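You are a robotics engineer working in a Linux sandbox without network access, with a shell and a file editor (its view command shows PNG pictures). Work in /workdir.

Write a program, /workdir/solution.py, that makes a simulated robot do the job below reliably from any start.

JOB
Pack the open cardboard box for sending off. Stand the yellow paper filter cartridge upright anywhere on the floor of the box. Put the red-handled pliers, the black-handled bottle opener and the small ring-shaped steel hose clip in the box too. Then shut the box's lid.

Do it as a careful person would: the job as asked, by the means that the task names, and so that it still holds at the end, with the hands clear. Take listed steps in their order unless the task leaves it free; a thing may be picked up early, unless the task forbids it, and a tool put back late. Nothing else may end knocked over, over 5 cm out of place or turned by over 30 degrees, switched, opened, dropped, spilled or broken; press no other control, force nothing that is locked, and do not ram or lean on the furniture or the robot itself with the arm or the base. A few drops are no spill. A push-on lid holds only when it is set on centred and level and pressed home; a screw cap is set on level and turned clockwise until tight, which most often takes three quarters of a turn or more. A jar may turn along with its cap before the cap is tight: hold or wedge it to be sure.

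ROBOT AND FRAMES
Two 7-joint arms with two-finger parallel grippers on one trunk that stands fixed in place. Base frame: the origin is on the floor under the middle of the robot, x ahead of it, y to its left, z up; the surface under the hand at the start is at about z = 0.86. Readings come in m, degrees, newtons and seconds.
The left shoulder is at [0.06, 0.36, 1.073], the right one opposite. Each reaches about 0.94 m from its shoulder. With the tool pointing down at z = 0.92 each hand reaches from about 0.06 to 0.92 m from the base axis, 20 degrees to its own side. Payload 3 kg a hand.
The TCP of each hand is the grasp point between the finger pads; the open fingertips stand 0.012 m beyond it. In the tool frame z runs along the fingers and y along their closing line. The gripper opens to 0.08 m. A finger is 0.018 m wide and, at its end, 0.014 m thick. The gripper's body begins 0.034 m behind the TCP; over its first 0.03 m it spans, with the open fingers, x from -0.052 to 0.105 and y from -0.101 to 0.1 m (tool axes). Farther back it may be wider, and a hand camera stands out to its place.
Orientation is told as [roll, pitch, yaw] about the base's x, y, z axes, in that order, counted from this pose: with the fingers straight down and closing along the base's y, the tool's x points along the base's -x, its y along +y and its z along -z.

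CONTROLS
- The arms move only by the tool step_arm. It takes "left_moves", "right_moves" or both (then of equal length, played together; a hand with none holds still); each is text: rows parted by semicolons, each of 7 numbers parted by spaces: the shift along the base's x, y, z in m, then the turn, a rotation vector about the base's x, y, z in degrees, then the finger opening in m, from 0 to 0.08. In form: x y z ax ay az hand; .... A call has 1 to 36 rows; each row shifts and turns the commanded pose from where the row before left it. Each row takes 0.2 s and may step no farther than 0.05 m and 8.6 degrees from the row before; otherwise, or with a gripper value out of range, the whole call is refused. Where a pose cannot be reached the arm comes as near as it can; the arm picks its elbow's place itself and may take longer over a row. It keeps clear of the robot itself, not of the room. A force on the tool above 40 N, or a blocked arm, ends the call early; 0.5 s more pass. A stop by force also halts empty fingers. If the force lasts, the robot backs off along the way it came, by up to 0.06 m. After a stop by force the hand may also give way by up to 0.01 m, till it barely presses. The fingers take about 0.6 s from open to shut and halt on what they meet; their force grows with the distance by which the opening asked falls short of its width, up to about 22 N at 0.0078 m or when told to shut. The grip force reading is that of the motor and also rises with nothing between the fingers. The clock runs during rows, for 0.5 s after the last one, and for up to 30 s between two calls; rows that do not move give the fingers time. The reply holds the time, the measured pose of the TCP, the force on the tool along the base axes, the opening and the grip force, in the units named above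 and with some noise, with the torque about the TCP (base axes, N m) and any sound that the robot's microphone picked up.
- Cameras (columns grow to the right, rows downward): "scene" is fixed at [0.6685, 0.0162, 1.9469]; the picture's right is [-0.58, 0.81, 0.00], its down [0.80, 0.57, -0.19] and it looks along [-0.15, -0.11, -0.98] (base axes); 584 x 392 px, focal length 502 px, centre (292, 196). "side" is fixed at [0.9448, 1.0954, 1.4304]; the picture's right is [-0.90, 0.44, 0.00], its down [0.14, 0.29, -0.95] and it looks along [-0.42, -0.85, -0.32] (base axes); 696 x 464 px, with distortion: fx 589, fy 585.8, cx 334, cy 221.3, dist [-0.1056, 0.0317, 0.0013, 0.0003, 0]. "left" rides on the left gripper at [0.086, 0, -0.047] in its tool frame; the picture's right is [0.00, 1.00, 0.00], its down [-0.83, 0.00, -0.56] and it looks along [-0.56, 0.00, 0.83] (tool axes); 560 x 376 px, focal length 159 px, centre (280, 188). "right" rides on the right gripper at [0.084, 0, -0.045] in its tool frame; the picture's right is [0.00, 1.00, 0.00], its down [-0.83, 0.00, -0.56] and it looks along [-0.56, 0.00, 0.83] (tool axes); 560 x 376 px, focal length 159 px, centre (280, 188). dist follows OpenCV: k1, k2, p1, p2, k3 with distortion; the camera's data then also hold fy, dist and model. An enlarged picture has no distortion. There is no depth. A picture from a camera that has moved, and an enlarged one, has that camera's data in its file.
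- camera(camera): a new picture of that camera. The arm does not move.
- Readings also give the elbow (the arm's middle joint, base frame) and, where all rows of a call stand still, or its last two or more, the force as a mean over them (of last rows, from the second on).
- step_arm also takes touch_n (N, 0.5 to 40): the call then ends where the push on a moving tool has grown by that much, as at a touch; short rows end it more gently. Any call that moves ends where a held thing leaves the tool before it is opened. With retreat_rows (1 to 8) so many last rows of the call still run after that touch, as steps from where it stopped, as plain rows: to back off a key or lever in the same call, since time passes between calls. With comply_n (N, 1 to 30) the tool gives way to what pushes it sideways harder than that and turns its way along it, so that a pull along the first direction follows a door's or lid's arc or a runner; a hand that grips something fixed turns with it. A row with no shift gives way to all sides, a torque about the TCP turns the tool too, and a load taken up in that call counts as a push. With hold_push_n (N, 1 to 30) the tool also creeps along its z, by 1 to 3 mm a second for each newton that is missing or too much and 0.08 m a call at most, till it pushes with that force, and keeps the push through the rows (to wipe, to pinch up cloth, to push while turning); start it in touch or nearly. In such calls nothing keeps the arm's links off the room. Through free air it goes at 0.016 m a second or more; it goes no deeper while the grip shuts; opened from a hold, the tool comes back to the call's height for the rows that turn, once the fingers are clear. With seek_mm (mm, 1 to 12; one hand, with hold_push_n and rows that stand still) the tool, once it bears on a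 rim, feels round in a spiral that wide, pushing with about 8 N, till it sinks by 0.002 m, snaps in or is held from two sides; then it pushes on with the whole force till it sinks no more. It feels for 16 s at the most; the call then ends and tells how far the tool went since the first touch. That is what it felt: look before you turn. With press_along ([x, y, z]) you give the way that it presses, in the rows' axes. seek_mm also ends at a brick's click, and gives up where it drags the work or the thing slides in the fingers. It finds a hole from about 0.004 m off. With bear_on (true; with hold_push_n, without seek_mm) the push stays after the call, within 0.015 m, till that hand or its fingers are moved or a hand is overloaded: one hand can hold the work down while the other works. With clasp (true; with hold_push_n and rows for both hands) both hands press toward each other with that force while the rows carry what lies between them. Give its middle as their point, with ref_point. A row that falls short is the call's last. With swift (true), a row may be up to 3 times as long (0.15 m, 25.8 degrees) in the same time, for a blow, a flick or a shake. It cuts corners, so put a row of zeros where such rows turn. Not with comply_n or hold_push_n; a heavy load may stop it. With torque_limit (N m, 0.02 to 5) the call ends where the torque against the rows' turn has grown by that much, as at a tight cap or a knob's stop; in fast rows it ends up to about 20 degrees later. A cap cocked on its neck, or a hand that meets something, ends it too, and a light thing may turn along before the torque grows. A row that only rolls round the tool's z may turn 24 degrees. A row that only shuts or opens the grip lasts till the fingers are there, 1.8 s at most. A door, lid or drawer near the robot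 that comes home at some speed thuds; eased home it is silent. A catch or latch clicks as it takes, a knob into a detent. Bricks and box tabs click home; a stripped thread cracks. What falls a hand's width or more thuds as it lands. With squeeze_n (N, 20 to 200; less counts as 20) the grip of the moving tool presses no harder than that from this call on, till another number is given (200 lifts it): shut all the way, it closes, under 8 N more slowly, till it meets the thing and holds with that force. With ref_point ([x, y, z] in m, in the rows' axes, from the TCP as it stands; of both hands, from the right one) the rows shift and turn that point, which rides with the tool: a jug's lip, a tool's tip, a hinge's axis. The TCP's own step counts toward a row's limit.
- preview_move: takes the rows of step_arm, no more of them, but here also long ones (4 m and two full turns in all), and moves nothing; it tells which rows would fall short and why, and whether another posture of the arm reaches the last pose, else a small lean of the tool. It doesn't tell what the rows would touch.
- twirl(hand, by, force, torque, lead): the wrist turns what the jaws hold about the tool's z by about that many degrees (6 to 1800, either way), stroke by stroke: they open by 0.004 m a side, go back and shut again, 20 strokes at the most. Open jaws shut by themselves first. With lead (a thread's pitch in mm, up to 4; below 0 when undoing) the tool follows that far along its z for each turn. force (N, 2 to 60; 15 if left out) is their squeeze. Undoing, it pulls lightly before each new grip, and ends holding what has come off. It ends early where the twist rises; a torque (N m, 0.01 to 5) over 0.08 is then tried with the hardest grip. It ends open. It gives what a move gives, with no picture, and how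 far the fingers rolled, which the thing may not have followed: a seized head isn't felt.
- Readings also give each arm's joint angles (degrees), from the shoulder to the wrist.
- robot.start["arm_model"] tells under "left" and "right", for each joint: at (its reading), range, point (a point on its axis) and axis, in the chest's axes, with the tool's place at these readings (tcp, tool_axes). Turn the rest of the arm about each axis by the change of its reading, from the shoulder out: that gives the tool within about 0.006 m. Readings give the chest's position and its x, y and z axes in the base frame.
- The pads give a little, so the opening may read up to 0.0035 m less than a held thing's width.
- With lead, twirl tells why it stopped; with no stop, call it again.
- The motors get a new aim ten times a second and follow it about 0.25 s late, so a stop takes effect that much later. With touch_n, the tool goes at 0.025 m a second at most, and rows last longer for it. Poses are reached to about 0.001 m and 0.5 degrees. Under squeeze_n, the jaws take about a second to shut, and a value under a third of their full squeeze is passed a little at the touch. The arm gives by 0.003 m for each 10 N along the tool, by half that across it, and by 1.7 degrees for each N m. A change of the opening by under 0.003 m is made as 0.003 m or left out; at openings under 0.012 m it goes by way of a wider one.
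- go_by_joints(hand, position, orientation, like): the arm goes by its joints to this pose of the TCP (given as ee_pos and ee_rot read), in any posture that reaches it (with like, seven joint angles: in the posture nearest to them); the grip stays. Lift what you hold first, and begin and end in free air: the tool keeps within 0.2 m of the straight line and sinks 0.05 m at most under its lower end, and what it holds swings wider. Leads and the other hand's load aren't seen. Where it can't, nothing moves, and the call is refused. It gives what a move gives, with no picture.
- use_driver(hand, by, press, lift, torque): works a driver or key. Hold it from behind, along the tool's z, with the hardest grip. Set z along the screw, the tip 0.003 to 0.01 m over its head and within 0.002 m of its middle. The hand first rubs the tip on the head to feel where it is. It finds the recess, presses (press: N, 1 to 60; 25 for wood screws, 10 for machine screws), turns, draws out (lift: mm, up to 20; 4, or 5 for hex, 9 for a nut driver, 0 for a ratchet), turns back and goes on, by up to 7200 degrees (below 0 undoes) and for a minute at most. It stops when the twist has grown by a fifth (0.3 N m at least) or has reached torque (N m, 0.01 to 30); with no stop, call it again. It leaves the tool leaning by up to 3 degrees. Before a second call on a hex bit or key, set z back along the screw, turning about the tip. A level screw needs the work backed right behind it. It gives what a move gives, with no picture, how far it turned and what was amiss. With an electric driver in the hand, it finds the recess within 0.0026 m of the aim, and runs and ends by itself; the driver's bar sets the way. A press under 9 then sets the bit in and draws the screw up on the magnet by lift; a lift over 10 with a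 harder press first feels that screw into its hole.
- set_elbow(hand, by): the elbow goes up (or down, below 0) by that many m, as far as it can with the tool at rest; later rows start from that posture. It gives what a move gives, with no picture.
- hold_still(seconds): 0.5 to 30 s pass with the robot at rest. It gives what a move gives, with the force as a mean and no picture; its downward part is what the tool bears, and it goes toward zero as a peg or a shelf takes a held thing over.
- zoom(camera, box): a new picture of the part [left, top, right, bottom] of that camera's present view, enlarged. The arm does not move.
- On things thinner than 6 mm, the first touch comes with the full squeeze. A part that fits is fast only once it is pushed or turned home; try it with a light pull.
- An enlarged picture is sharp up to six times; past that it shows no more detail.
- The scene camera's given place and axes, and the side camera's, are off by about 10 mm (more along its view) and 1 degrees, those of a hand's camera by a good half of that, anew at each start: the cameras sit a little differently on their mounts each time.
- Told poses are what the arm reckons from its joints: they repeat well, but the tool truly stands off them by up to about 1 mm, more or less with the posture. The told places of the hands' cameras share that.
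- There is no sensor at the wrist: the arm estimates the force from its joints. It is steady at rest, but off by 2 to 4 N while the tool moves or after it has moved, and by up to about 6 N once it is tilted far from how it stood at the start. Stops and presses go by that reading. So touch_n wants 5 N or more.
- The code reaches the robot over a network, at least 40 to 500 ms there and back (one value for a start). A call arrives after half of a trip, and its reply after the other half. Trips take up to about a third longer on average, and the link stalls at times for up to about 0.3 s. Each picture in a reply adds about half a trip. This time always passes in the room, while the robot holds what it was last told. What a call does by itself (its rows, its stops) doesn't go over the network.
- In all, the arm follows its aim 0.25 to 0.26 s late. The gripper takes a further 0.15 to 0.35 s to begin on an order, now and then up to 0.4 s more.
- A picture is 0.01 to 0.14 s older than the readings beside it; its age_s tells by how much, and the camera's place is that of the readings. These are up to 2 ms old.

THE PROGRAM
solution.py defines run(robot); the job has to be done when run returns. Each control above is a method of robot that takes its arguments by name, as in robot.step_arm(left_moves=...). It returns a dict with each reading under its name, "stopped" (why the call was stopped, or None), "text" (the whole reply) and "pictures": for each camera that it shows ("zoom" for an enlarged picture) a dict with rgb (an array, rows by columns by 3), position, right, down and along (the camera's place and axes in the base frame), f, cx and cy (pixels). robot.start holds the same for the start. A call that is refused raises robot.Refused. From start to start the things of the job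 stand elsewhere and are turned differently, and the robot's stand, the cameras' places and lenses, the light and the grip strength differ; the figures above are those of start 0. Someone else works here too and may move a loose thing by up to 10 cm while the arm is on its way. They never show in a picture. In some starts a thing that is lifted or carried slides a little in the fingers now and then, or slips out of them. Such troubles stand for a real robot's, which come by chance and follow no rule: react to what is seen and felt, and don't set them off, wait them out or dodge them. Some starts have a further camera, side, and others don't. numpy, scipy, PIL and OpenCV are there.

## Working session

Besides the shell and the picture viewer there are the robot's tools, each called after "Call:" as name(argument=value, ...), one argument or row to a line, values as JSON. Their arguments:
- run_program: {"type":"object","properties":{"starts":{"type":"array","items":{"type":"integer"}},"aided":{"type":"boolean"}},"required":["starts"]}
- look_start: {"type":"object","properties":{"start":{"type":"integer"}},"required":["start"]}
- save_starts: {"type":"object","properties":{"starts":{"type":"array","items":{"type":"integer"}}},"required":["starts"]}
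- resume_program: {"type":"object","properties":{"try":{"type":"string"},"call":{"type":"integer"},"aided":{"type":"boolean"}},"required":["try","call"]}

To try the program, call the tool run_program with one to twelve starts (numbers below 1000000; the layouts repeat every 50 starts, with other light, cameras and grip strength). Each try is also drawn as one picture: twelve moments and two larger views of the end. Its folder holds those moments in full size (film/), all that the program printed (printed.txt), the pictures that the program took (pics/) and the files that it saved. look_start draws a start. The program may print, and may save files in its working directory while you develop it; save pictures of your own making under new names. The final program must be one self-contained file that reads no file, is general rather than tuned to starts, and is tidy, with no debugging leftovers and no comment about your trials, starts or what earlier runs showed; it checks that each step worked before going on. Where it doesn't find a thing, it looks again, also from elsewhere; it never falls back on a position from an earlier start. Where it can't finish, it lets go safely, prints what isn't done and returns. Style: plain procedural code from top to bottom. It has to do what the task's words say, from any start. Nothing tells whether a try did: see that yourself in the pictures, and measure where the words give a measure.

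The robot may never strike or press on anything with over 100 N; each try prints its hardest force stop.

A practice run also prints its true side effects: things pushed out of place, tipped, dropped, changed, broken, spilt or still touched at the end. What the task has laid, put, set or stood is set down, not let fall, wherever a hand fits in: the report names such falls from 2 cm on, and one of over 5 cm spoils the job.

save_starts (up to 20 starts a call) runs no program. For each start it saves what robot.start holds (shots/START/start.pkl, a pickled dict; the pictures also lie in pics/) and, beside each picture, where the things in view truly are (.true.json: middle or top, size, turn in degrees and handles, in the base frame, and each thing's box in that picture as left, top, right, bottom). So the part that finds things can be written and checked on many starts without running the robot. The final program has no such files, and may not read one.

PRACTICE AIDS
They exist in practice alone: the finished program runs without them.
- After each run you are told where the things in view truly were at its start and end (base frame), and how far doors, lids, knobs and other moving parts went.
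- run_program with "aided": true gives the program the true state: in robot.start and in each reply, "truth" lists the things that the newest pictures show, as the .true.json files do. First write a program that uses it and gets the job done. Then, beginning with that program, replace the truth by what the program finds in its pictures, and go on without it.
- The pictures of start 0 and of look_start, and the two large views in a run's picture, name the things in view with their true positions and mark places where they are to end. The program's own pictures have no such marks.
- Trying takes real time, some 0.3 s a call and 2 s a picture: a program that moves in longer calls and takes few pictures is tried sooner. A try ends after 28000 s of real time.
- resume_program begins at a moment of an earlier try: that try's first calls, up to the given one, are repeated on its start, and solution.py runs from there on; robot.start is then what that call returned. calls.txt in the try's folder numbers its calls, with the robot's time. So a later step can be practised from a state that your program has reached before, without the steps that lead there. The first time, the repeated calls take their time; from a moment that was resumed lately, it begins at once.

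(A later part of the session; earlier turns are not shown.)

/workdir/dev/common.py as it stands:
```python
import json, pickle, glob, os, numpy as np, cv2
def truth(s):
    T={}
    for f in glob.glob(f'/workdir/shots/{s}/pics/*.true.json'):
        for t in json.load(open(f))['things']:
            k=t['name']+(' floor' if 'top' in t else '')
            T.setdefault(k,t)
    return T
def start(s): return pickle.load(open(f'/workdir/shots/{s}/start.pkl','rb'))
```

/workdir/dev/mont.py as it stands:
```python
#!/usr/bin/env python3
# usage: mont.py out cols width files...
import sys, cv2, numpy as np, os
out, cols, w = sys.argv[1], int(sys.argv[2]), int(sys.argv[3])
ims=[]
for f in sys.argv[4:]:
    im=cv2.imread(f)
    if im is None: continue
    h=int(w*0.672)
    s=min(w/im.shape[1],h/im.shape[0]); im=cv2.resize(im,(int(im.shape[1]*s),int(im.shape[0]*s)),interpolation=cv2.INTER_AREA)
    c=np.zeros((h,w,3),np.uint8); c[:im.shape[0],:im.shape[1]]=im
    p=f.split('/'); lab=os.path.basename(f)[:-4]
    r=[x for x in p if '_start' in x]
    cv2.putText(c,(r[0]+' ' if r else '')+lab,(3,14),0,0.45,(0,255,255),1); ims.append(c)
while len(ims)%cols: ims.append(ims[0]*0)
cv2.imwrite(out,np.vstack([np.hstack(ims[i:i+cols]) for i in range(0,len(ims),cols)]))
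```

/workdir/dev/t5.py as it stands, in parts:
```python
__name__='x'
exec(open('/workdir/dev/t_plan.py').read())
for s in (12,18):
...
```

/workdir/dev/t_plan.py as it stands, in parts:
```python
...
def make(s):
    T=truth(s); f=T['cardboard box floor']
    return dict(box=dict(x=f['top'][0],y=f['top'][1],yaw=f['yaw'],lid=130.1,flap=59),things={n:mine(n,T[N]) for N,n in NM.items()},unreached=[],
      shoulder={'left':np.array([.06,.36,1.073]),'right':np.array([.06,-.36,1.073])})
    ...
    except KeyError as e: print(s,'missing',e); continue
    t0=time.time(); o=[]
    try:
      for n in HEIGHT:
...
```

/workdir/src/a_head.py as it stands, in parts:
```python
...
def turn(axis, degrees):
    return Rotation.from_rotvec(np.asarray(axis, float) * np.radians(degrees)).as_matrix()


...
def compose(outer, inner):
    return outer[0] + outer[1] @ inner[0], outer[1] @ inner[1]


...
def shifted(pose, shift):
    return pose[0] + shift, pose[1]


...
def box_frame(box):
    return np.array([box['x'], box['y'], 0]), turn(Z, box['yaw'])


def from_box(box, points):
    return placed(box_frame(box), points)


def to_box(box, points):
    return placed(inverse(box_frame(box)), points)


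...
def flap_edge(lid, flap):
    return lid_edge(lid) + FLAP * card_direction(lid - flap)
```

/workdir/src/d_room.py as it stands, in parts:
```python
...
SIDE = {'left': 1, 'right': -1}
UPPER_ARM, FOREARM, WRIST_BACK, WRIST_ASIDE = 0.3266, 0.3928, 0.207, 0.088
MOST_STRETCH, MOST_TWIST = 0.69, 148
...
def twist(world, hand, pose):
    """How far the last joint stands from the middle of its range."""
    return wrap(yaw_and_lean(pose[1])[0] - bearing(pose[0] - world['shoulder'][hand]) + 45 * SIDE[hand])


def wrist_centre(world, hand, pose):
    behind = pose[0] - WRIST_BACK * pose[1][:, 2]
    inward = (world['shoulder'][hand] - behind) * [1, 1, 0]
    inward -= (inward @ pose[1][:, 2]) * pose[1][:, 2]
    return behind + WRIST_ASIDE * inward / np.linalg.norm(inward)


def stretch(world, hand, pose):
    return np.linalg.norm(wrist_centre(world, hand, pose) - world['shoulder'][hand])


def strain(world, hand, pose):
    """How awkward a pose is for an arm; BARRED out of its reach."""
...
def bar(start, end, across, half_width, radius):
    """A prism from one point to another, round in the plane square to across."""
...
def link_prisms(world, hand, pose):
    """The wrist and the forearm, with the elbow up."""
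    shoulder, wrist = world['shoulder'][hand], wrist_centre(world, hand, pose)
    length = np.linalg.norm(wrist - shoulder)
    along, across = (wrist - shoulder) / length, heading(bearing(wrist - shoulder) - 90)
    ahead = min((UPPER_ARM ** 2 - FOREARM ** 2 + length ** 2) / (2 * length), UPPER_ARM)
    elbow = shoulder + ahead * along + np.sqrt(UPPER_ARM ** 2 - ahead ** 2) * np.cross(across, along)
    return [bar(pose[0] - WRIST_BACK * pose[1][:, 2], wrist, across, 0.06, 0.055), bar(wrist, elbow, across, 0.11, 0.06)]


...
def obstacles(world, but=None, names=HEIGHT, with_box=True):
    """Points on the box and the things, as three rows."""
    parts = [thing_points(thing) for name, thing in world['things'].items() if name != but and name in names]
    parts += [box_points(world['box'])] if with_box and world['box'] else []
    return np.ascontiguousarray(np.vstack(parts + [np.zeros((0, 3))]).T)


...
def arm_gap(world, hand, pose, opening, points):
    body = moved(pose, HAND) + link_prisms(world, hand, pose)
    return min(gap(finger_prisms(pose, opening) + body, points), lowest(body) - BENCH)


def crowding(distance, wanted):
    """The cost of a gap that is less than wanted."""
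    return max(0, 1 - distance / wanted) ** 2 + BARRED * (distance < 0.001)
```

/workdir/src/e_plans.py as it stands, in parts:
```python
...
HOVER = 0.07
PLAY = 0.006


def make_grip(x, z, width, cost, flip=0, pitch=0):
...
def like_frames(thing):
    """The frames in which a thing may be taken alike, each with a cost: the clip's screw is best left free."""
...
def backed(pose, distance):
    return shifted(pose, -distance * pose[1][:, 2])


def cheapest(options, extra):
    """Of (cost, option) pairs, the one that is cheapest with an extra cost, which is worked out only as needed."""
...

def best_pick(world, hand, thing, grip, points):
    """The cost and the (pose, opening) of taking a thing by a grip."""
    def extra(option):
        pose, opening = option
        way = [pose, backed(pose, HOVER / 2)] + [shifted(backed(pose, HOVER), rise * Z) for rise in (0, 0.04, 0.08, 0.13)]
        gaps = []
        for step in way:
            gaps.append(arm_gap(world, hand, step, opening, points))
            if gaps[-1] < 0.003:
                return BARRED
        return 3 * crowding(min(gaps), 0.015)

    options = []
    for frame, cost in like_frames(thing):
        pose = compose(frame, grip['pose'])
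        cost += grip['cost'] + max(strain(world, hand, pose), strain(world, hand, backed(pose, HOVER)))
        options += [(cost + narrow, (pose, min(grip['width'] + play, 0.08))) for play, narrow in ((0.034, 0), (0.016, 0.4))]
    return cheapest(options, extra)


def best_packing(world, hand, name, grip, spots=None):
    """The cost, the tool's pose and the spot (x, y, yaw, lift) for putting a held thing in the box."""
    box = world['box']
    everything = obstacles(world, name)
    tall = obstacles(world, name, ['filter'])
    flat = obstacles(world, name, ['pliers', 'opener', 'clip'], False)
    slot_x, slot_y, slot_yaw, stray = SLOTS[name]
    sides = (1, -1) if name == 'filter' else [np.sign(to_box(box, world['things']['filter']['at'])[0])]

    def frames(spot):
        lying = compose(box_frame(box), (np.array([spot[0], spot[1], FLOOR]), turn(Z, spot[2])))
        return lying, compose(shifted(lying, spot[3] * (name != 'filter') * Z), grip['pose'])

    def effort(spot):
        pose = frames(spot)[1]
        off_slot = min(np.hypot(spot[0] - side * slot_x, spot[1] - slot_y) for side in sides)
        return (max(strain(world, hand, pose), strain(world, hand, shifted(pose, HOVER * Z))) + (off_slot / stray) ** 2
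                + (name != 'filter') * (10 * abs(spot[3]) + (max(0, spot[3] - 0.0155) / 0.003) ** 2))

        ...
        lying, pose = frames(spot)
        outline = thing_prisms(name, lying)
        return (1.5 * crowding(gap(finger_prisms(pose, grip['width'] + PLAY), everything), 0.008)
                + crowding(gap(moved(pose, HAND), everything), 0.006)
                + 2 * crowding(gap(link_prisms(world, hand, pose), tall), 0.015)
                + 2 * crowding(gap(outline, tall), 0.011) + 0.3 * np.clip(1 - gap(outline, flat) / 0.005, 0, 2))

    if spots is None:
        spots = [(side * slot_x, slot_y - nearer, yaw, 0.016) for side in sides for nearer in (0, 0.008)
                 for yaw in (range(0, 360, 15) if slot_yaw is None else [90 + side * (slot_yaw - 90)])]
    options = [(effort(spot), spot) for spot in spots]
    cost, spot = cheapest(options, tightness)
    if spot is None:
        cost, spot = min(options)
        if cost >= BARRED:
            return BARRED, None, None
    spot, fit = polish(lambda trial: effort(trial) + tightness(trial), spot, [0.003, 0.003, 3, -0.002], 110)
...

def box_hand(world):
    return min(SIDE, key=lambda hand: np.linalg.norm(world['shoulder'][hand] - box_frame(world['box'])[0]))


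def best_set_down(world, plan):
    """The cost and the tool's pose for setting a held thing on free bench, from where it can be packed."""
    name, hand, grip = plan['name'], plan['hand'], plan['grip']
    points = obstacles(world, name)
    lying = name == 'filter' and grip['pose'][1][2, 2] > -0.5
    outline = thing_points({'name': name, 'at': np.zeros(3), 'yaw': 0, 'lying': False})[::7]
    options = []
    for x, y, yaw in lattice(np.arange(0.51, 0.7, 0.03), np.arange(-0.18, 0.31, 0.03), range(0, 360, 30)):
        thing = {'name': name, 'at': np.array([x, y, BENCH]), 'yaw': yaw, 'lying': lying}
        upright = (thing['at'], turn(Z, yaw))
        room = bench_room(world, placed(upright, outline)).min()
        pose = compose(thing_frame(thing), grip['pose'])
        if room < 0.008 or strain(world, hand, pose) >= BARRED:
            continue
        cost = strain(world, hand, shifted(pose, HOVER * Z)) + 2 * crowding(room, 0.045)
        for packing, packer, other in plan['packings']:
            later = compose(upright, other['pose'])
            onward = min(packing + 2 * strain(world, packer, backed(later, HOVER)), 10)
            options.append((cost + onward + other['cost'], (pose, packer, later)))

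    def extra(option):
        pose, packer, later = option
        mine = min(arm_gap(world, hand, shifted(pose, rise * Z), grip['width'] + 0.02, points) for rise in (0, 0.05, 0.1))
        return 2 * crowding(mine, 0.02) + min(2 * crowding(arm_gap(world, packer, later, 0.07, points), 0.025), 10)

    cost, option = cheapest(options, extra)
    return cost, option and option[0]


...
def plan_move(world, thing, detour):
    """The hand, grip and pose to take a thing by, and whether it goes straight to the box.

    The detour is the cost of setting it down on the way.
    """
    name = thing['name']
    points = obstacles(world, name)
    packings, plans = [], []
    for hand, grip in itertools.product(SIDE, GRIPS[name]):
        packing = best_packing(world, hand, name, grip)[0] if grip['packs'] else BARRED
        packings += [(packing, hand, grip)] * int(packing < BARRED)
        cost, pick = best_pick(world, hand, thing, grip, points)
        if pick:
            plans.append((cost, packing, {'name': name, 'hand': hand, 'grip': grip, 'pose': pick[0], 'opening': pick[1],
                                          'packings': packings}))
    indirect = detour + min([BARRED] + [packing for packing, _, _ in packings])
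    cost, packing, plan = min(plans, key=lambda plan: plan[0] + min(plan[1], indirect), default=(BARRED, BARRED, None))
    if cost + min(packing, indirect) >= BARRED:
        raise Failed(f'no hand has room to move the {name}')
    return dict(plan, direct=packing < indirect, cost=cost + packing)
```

```bash
cd /workdir && python3 - <<'EOF'
e=open('src/e_plans.py').read()
i=e.index('def best_pick'); j=e.index('def best_packing')
e=e[:i]+'''def best_pick(world, hand, thing, grip, points):
    """The cost of taking a thing by a grip, and how: the pose, the opening and the pose to start from."""
    def extra(pick):
        way = [pick['pose'], backed(pick['pose'], HOVER / 2), backed(pick['pose'], HOVER)]
        least = AMPLE
        for step in way + [shifted(pick['hover'], rise * Z) for rise in (0, 0.03, 0.06, 0.1, 0.14)]:
            least = min(least, arm_gap(world, hand, step, pick['opening'], points))
            if least < 0.003:
                return BARRED
        return 3 * crowding(least, 0.015)

    options = []
    for frame, spin_cost in like_frames(thing):
        pose = compose(frame, grip['pose'])
        for distance in (HOVER, 2 * HOVER)[:1 + (pose[1][2, 2] > -0.95)]:
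            hover = backed(pose, distance)
            cost = grip['cost'] + spin_cost + 0.3 * (distance > HOVER) + max(strain(world, hand, pose), strain(world, hand, hover))
            options += [(cost + narrow, {'pose': pose, 'opening': min(grip['width'] + play, 0.08), 'hover': hover})
                        for play, narrow in ((0.034, 0), (0.016, 0.4))]
    return cheapest(options, extra)


'''+e[j:]
e=e.replace('''    sides = (1, -1) if name == 'filter' else [np.sign(to_box(box, world['things']['filter']['at'])[0])]
''','''    side = world['side']
''')
e=e.replace("off_slot = min(np.hypot(spot[0] - side * slot_x, spot[1] - slot_y) for side in sides)","off_slot = np.hypot(spot[0] - side * slot_x, spot[1] - slot_y)")
e=e.replace("0.016) for side in sides for nearer in (0, 0.008)","0.016) for nearer in (0, 0.008)")
i=e.index('def box_hand'); j=e.index('def best_set_down')
e=e[:i]+e[j:]
e=e.replace('''            plans.append((cost, packing, {'name': name, 'hand': hand, 'grip': grip, 'pose': pick[0], 'opening': pick[1],
                                          'packings': packings}))''','''            plans.append((cost, packing, dict(pick, name=name, hand=hand, grip=grip, packings=packings)))''')
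e=e.replace("return dict(plan, direct=packing < indirect, cost=cost + packing)","return dict(plan, direct=packing < indirect, cost=cost + min(packing, indirect))")
e+='''

def choose_side(world):
    """The end of the box for the filter with which the filter and the pliers are easiest to pack."""
    def cost(side):
        total = 0
        for name in ('filter', 'pliers'):
            try:
                total += plan_move(dict(world, side=side), world['things'][name], DETOUR)['cost']
            except (Failed, KeyError):
                total += BARRED
        return total

    return min((1, -1), key=cost)
'''
e=e.replace("PLAY = 0.006\n","PLAY = 0.006\nDETOUR = 1.5\n")
open('src/e_plans.py','w').write(e)
t=open('dev/t_plan.py').read()
t=t.replace("    t0=time.time(); o=[]\n","    t0=time.time(); W['side']=choose_side(W); o=['%+d'%W['side']]\n")
open('dev/t_plan.py','w').write(t)
EOF
export OMP_NUM_THREADS=1; (python3 dev/t_plan.py $(seq 0 14) > /tmp/l1.txt 2>&1 & python3 dev/t_plan.py $(seq 15 29) > /tmp/l2.txt 2>&1; wait); cat /tmp/l1.txt /tmp/l2.txt
```

```text
0 +1 F r25 0.4+0.1| P r 0.0+1.4| O r 0.1+1.1| C r28* 0.4+1.4| 14s
1 +1 F r 0.0+0.2| via l 1.9 P r 0.1+1.6| O r 0.4+1.1| C r 0.0+1.4| 10s
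2 -1 F r25 0.3+0.0| P r 0.1+1.3| via l 1.6 O r 0.0+1.6| C r28* 1.2+1.4| 16s
3 +1 F r25 0.3+0.0| P l 0.0+1.8| via l 1.7 O r 0.0+1.7| C r28* 0.4+1.3| 14s
4 -1 F r 0.0+0.2| P l 0.0+1.6| O l 0.1+1.2| C l 0.0+1.4| 14s
5 +1 F r 0.0+0.2| via l 1.6 P r 0.0+1.6| via l 1.2 O r 0.0+1.1| C r28* 1.2+1.4| 12s
6 -1 F r 0.0+0.2| P r 0.2+1.6| via l 1.1 O r 0.0+1.1| C r 0.0+1.4| 11s
7 +1 F r 0.0+0.2| via l 1.6 P r 0.0+1.6| via l 1.2 O r 0.0+1.2| via l 1.5 C r 0.0+1.4| 16s
8 +1 F l25 0.3+0.1| P l 0.1+1.4| O l 0.0+2.3| C r 0.0+1.7| 9s
9 -1 via l25 0.6 F r25 0.3+0.1| via l 1.5 P r 0.1+1.3| via l 1.1 O r 0.0+1.1| via l28* 1.9 C r 0.0+1.4| 20s
10 +1 F l 0.0+0.2| P l 0.0+1.7| O l 0.0+1.4| C l 0.0+1.5| 10s
11 -1 F r 0.0+0.2| P l 0.0+1.6| O l 0.0+1.4| C l28* 0.7+1.4| 11s
12 -1 F r25 0.3+0.1| via l 6.0 via l 13.6 via l 5.9 via l* 13.4 via l 14.1 via l 13.4 FAIL TypeError("'NoneType' object is not subscriptable") 21s
13 -1 F r25 0.4+0.1| via l 1.7 P r 0.1+1.3| via l 1.2 O r 0.1+1.1| C r 0.0+1.7| 14s
14 +1 F r 0.0+0.2| via l 1.7 P r 0.0+1.7| O r 0.4+1.1| C r 0.0+1.5| 11s
15 +1 F r25 0.3+0.1| P l 0.3+1.4| via l 1.6 O r 0.0+1.2| C r28* 0.4+1.4| 15s
16 +1 F r 0.0+0.2| via l 1.7 P r 0.0+1.6| via l 1.1 O r 0.0+1.1| C r28* 0.4+1.6| 11s
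17 +1 F r25 0.3+0.1| P r 0.2+2.8| via l 2.8 O r 0.0+2.6| C r28* 1.2+1.4| 14s
18 -1 F l25 0.5+0.4| P l 0.0+2.4| via l 1.7 O r 0.1+1.1| via l28* 2.4 C r28* 0.4+1.4| 24s
19 -1 F r25 0.3+0.0| via l 1.4 P r 0.0+1.4| via l 1.8 O r 0.0+1.8| C l28* 0.4+1.8| 15s
20 -1 F r 0.0+0.2| via l 1.8 P r 0.1+1.6| via l 1.1 O r 0.0+1.1| C r 0.0+1.4| 13s
21 +1 F l 0.0+0.2| P l 0.0+2.2| O l 0.3+1.2| C l 0.0+1.4| 13s
22 -1 F r25 0.7+0.0| P r 0.1+1.5| via l 2.0 O r 0.0+2.0| C r28* 0.4+1.4| 11s
23 +1 F r25 0.3+0.0| P l 0.0+1.6| via l 1.5 O r 0.0+1.5| C r28* 0.5+1.3| 11s
24 -1 F r 0.0+0.2| P l 0.0+1.6| O l 0.4+1.3| C r 0.0+1.4| 10s
25 +1 F r25 0.4+0.0| P l 0.0+1.4| via l 1.1 O r 0.0+1.1| C r28* 1.4+1.4| 11s
26 -1 F r25 0.3+0.0| P r 0.2+2.9| via l 2.6 O r 0.0+2.6| C r28* 0.7+1.3| 8s
27 -1 F r25 0.3+0.1| P r 0.1+1.3| via l 1.2 O r 0.0+1.1| C r 0.0+1.4| 10s
28 +1 F l 0.0+0.3| P l 0.0+1.7| O r 0.0+2.7| C r28* 0.4+1.3| 10s
29 +1 F r 0.0+0.2| via l 1.6 P r 0.0+1.6| O r 0.2+1.1| C r 0.3+1.3| 11s
```

```bash
cd /workdir && cat > dev/t5.py <<'EOF'
__name__='x'
exec(open('/workdir/dev/t_plan.py').read())
W=make(12)
for side in (1,-1):
  W['side']=side; W['things']['filter']['at']=from_box(W['box'],[side*.061,.036,FLOOR]); P=obstacles(W,'pliers')
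  for h in SIDE:
    for g in GRIPS['pliers']:
        if g['packs']:
            fr=compose(box_frame(W['box']),(np.array([side*.024,-.004,FLOOR+.016]),turn(Z,90+side*(-116))))
            pose=compose(fr,g['pose'])
            print(side,h,round(best_packing(W,h,'pliers',g)[0],1),pose[0],wrist_centre(W,h,pose),round(stretch(W,h,pose),3),round(twist(W,h,pose)),[round(gap([p],P),3) for p in link_prisms(W,h,pose)])
print(from_box(W['box'],[flap_edge(130,59)+x*X for x in (-.1,.1)]))
for h in SIDE: print(h,[(round(best_pick(W,h,W['things']['pliers'],g,P)[0],1)) for g in GRIPS['pliers'] if g['packs']])
EOF
python3 dev/t5.py; ls runs/006_start2/film runs/008_start2/film | head -40; dev/mont.py dev/m.png 3 580 shots/{7,13,10}/pics/000_scene.png runs/006_start2/pics/0{17,38,79}_zoom.png
```

```text
1 left 204.4 [0.655 0.001 0.894] [0.58  0.047 1.101] 0.607 139 [0.03, np.float64(-0.002)]
1 left 204.1 [0.655 0.001 0.894] [0.58  0.047 1.101] 0.607 -41 [0.03, np.float64(-0.002)]
1 right 204.1 [0.655 0.001 0.894] [ 0.58  -0.044  1.101] 0.609 -13 [0.03, np.float64(-0.002)]
1 right 100.0 [0.655 0.001 0.894] [ 0.58  -0.044  1.101] 0.609 167 [0.03, np.float64(-0.002)]
-1 left 100.0 [ 0.653 -0.136  0.894] [ 0.585 -0.08   1.101] 0.686 20 [0.03, np.float64(-0.01)]
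-1 left 100.0 [ 0.653 -0.136  0.894] [ 0.585 -0.08   1.101] 0.686 -160 [0.03, np.float64(-0.01)]
-1 right 2.8 [ 0.653 -0.136  0.894] [ 0.57  -0.167  1.101] 0.546 -131 [np.float64(0.03), np.float64(0.003)]
-1 right 2.6 [ 0.653 -0.136  0.894] [ 0.57  -0.167  1.101] 0.546 49 [np.float64(0.03), np.float64(0.003)]
[[ 0.478 -0.164  1.064]
 [ 0.481  0.036  1.064]]
left [np.float64(0.0), np.float64(0.1)]
right [100.0, 100.0]
runs/006_start2/film:
00_0s.png
01_12s.png
02_24s.png
03_34s.png
04_47s.png
05_60s.png
06_75s.png
07_86s.png
08_100s.png
09_111s.png
10_126s.png
11_139s.png

runs/008_start2/film:
00_100s.png
01_106s.png
02_107s.png
03_107s.png
04_118s.png
05_124s.png
06_133s.png
07_143s.png
08_152s.png
09_152s.png
10_164s.png
11_165s.png
```

View /workdir/dev/m.png

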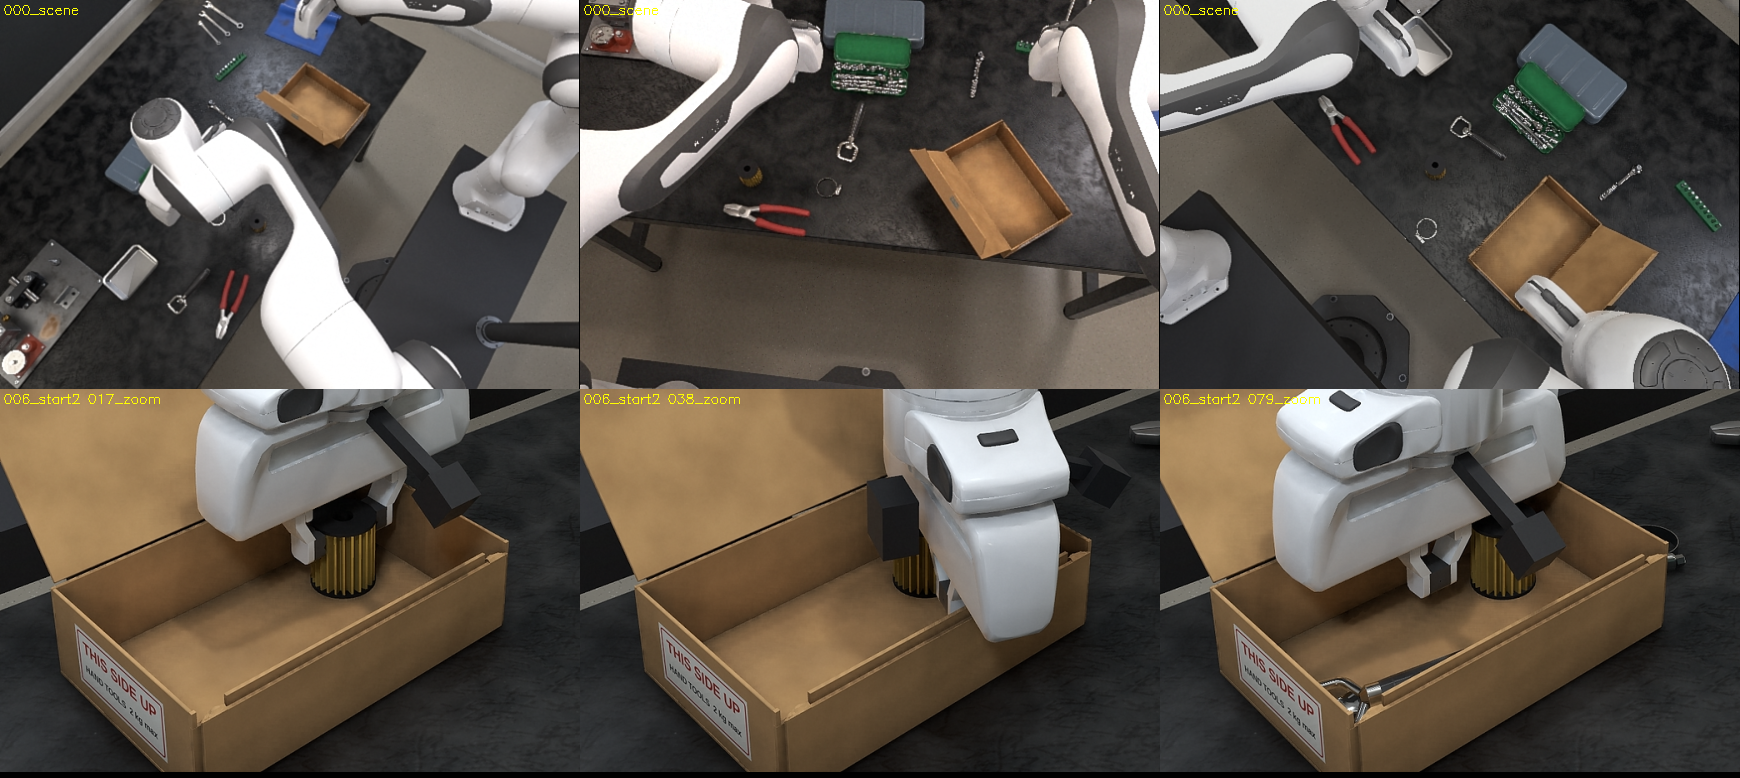

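```bash
cd /workdir && python3 - <<'EOF'
d=open('src/d_room.py').read()
d=d.replace('''    return [bar(pose[0] - WRIST_BACK * pose[1][:, 2], wrist, across, 0.06, 0.055), bar(wrist, elbow, across, 0.11, 0.06)]''',
'''    elbow += ELBOW_BEND * np.cross(across, wrist - elbow) / FOREARM
    inner = 0.035 * SIDE[hand] * across
    return [bar(pose[0] - WRIST_BACK * pose[1][:, 2], wrist, across, 0.06, 0.052),
            bar(wrist + inner, elbow + inner, across, 0.095, 0.056)]''')
d=d.replace("UPPER_ARM, FOREARM, WRIST_BACK, WRIST_ASIDE = 0.3266, 0.3928, 0.207, 0.088","UPPER_ARM, FOREARM, ELBOW_BEND, WRIST_BACK, WRIST_ASIDE = 0.3266, 0.3928, 0.0825, 0.207, 0.088")
open('src/d_room.py','w').write(d)
EOF
python3 dev/t5.py | head -8; python3 dev/t_plan.py 12; grep -l "preview" runs/*/calls.txt | head; grep -h -i -A6 "fall short" runs/00[3-5]*/printed.txt | head -20; cat runs/006_start2/pics/017_zoom.json; python3 -c "
import pickle
s=pickle.load(open('shots/2/start.pkl','rb')); print({k:(v if k!='rgb' else v.shape) for k,v in s['pictures']['left'].items()})"
```

```text
1 left 204.0 [0.655 0.001 0.894] [0.58  0.047 1.101] 0.607 139 [0.03, np.float64(-0.0)]
1 left 4.3 [0.655 0.001 0.894] [0.58  0.047 1.101] 0.607 -41 [0.03, np.float64(-0.0)]
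1 right 203.8 [0.655 0.001 0.894] [ 0.58  -0.044  1.101] 0.609 -13 [0.03, np.float64(-0.001)]
1 right 100.0 [0.655 0.001 0.894] [ 0.58  -0.044  1.101] 0.609 167 [0.03, np.float64(-0.001)]
-1 left 100.0 [ 0.653 -0.136  0.894] [ 0.585 -0.08   1.101] 0.686 20 [0.03, np.float64(-0.005)]
-1 left 100.0 [ 0.653 -0.136  0.894] [ 0.585 -0.08   1.101] 0.686 -160 [0.03, np.float64(-0.005)]
-1 right 2.4 [ 0.653 -0.136  0.894] [ 0.57  -0.167  1.101] 0.546 -131 [0.03, np.float64(0.006)]
-1 right 2.2 [ 0.653 -0.136  0.894] [ 0.57  -0.167  1.101] 0.546 49 [0.03, np.float64(0.006)]
12 -1 F r25 0.3+0.1| via l 2.6 P r 0.1+2.1| via l28* 3.6 O r 0.0+3.2| via r28* 10.7 C r28* 0.8+1.4| 23s
runs/003_start2/calls.txt
runs/003_start6/calls.txt
dict_keys(['stopped', 'text', 'left hand would fall short', 'truth', 'pictures'])
left hand would fall short: row 1, 2, 3 (row 1: the arm would meet the other arm; short by 0.322 m and 0.0 degrees; no clear posture reaches the last pose from here)
dict_keys(['stopped', 'text', 'taken', 'truth', 'pictures'])
taken
dict_keys(['stopped', 'text', 'time_s', 'left_ee_pos', 'left_ee_rot', 'left_contact_force', 'left_mean force', 'left_wrist_torque', 'left_opening', 'left_grasp_force', 'left_joint angles', 'left_elbow', 'right_ee_pos', 'right_ee_rot', 'right_contact_force', 'right_mean force', 'right_wrist_torque', 'right_opening', 'right_grasp_force', 'right_joint angles', 'right_elbow', 'chest position', 'chest axes', 'truth', 'pictures'])
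time_s: 7.9
left_ee_pos: [0.4606, 0.152, 1.2425]
left_ee_rot: [0.0, 0.0, 0.0]
--
dict_keys(['stopped', 'text', 'left hand would fall short', 'truth', 'pictures'])
left hand would fall short: row 1, 2, 3 (row 1: the arm is stretched; short by 0.19 m and 0.0 degrees; no clear posture reaches the last pose from here)
dict_keys(['stopped', 'text', 'taken', 'truth', 'pictures'])
taken
dict_keys(['stopped', 'text', 'time_s', 'left_ee_pos', 'left_ee_rot', 'left_contact_force', 'left_mean force', 'left_wrist_torque', 'left_opening', 'left_grasp_force', 'left_joint angles', 'left_elbow', 'right_ee_pos', 'right_ee_rot', 'right_contact_force', 'right_mean force', 'right_wrist_torque', 'right_opening', 'right_grasp_force', 'right_joint angles', 'right_elbow', 'chest position', 'chest axes', 'truth', 'pictures'])
time_s: 4.4
left_ee_pos: [0.6114, 0.1236, 1.2022]
left_ee_rot: [0.0, 0.1, -0.1]
{"position": [1.0781, -0.5119, 1.3383], "right": [0.6178, 0.7863, 0.0], "down": [0.332, -0.2608, -0.9065], "along": [-0.7128, 0.5601, -0.4222], "f": 1443.1, "cx": 443.8, "cy": -23.3, "age_s": 0.108}{'position': array([0.3749, 0.1507, 1.3085]), 'right': array([ 6.e-04,  1.e+00, -0.e+00]), 'down': array([ 8.280e-01, -5.000e-04,  5.607e-01]), 'along': array([ 5.607e-01, -3.000e-04, -8.280e-01]), 'f': 158.6, 'cx': 280.0, 'cy': 188.0, 'age_s': 0.048, 'rgb': (376, 560, 3)}
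```

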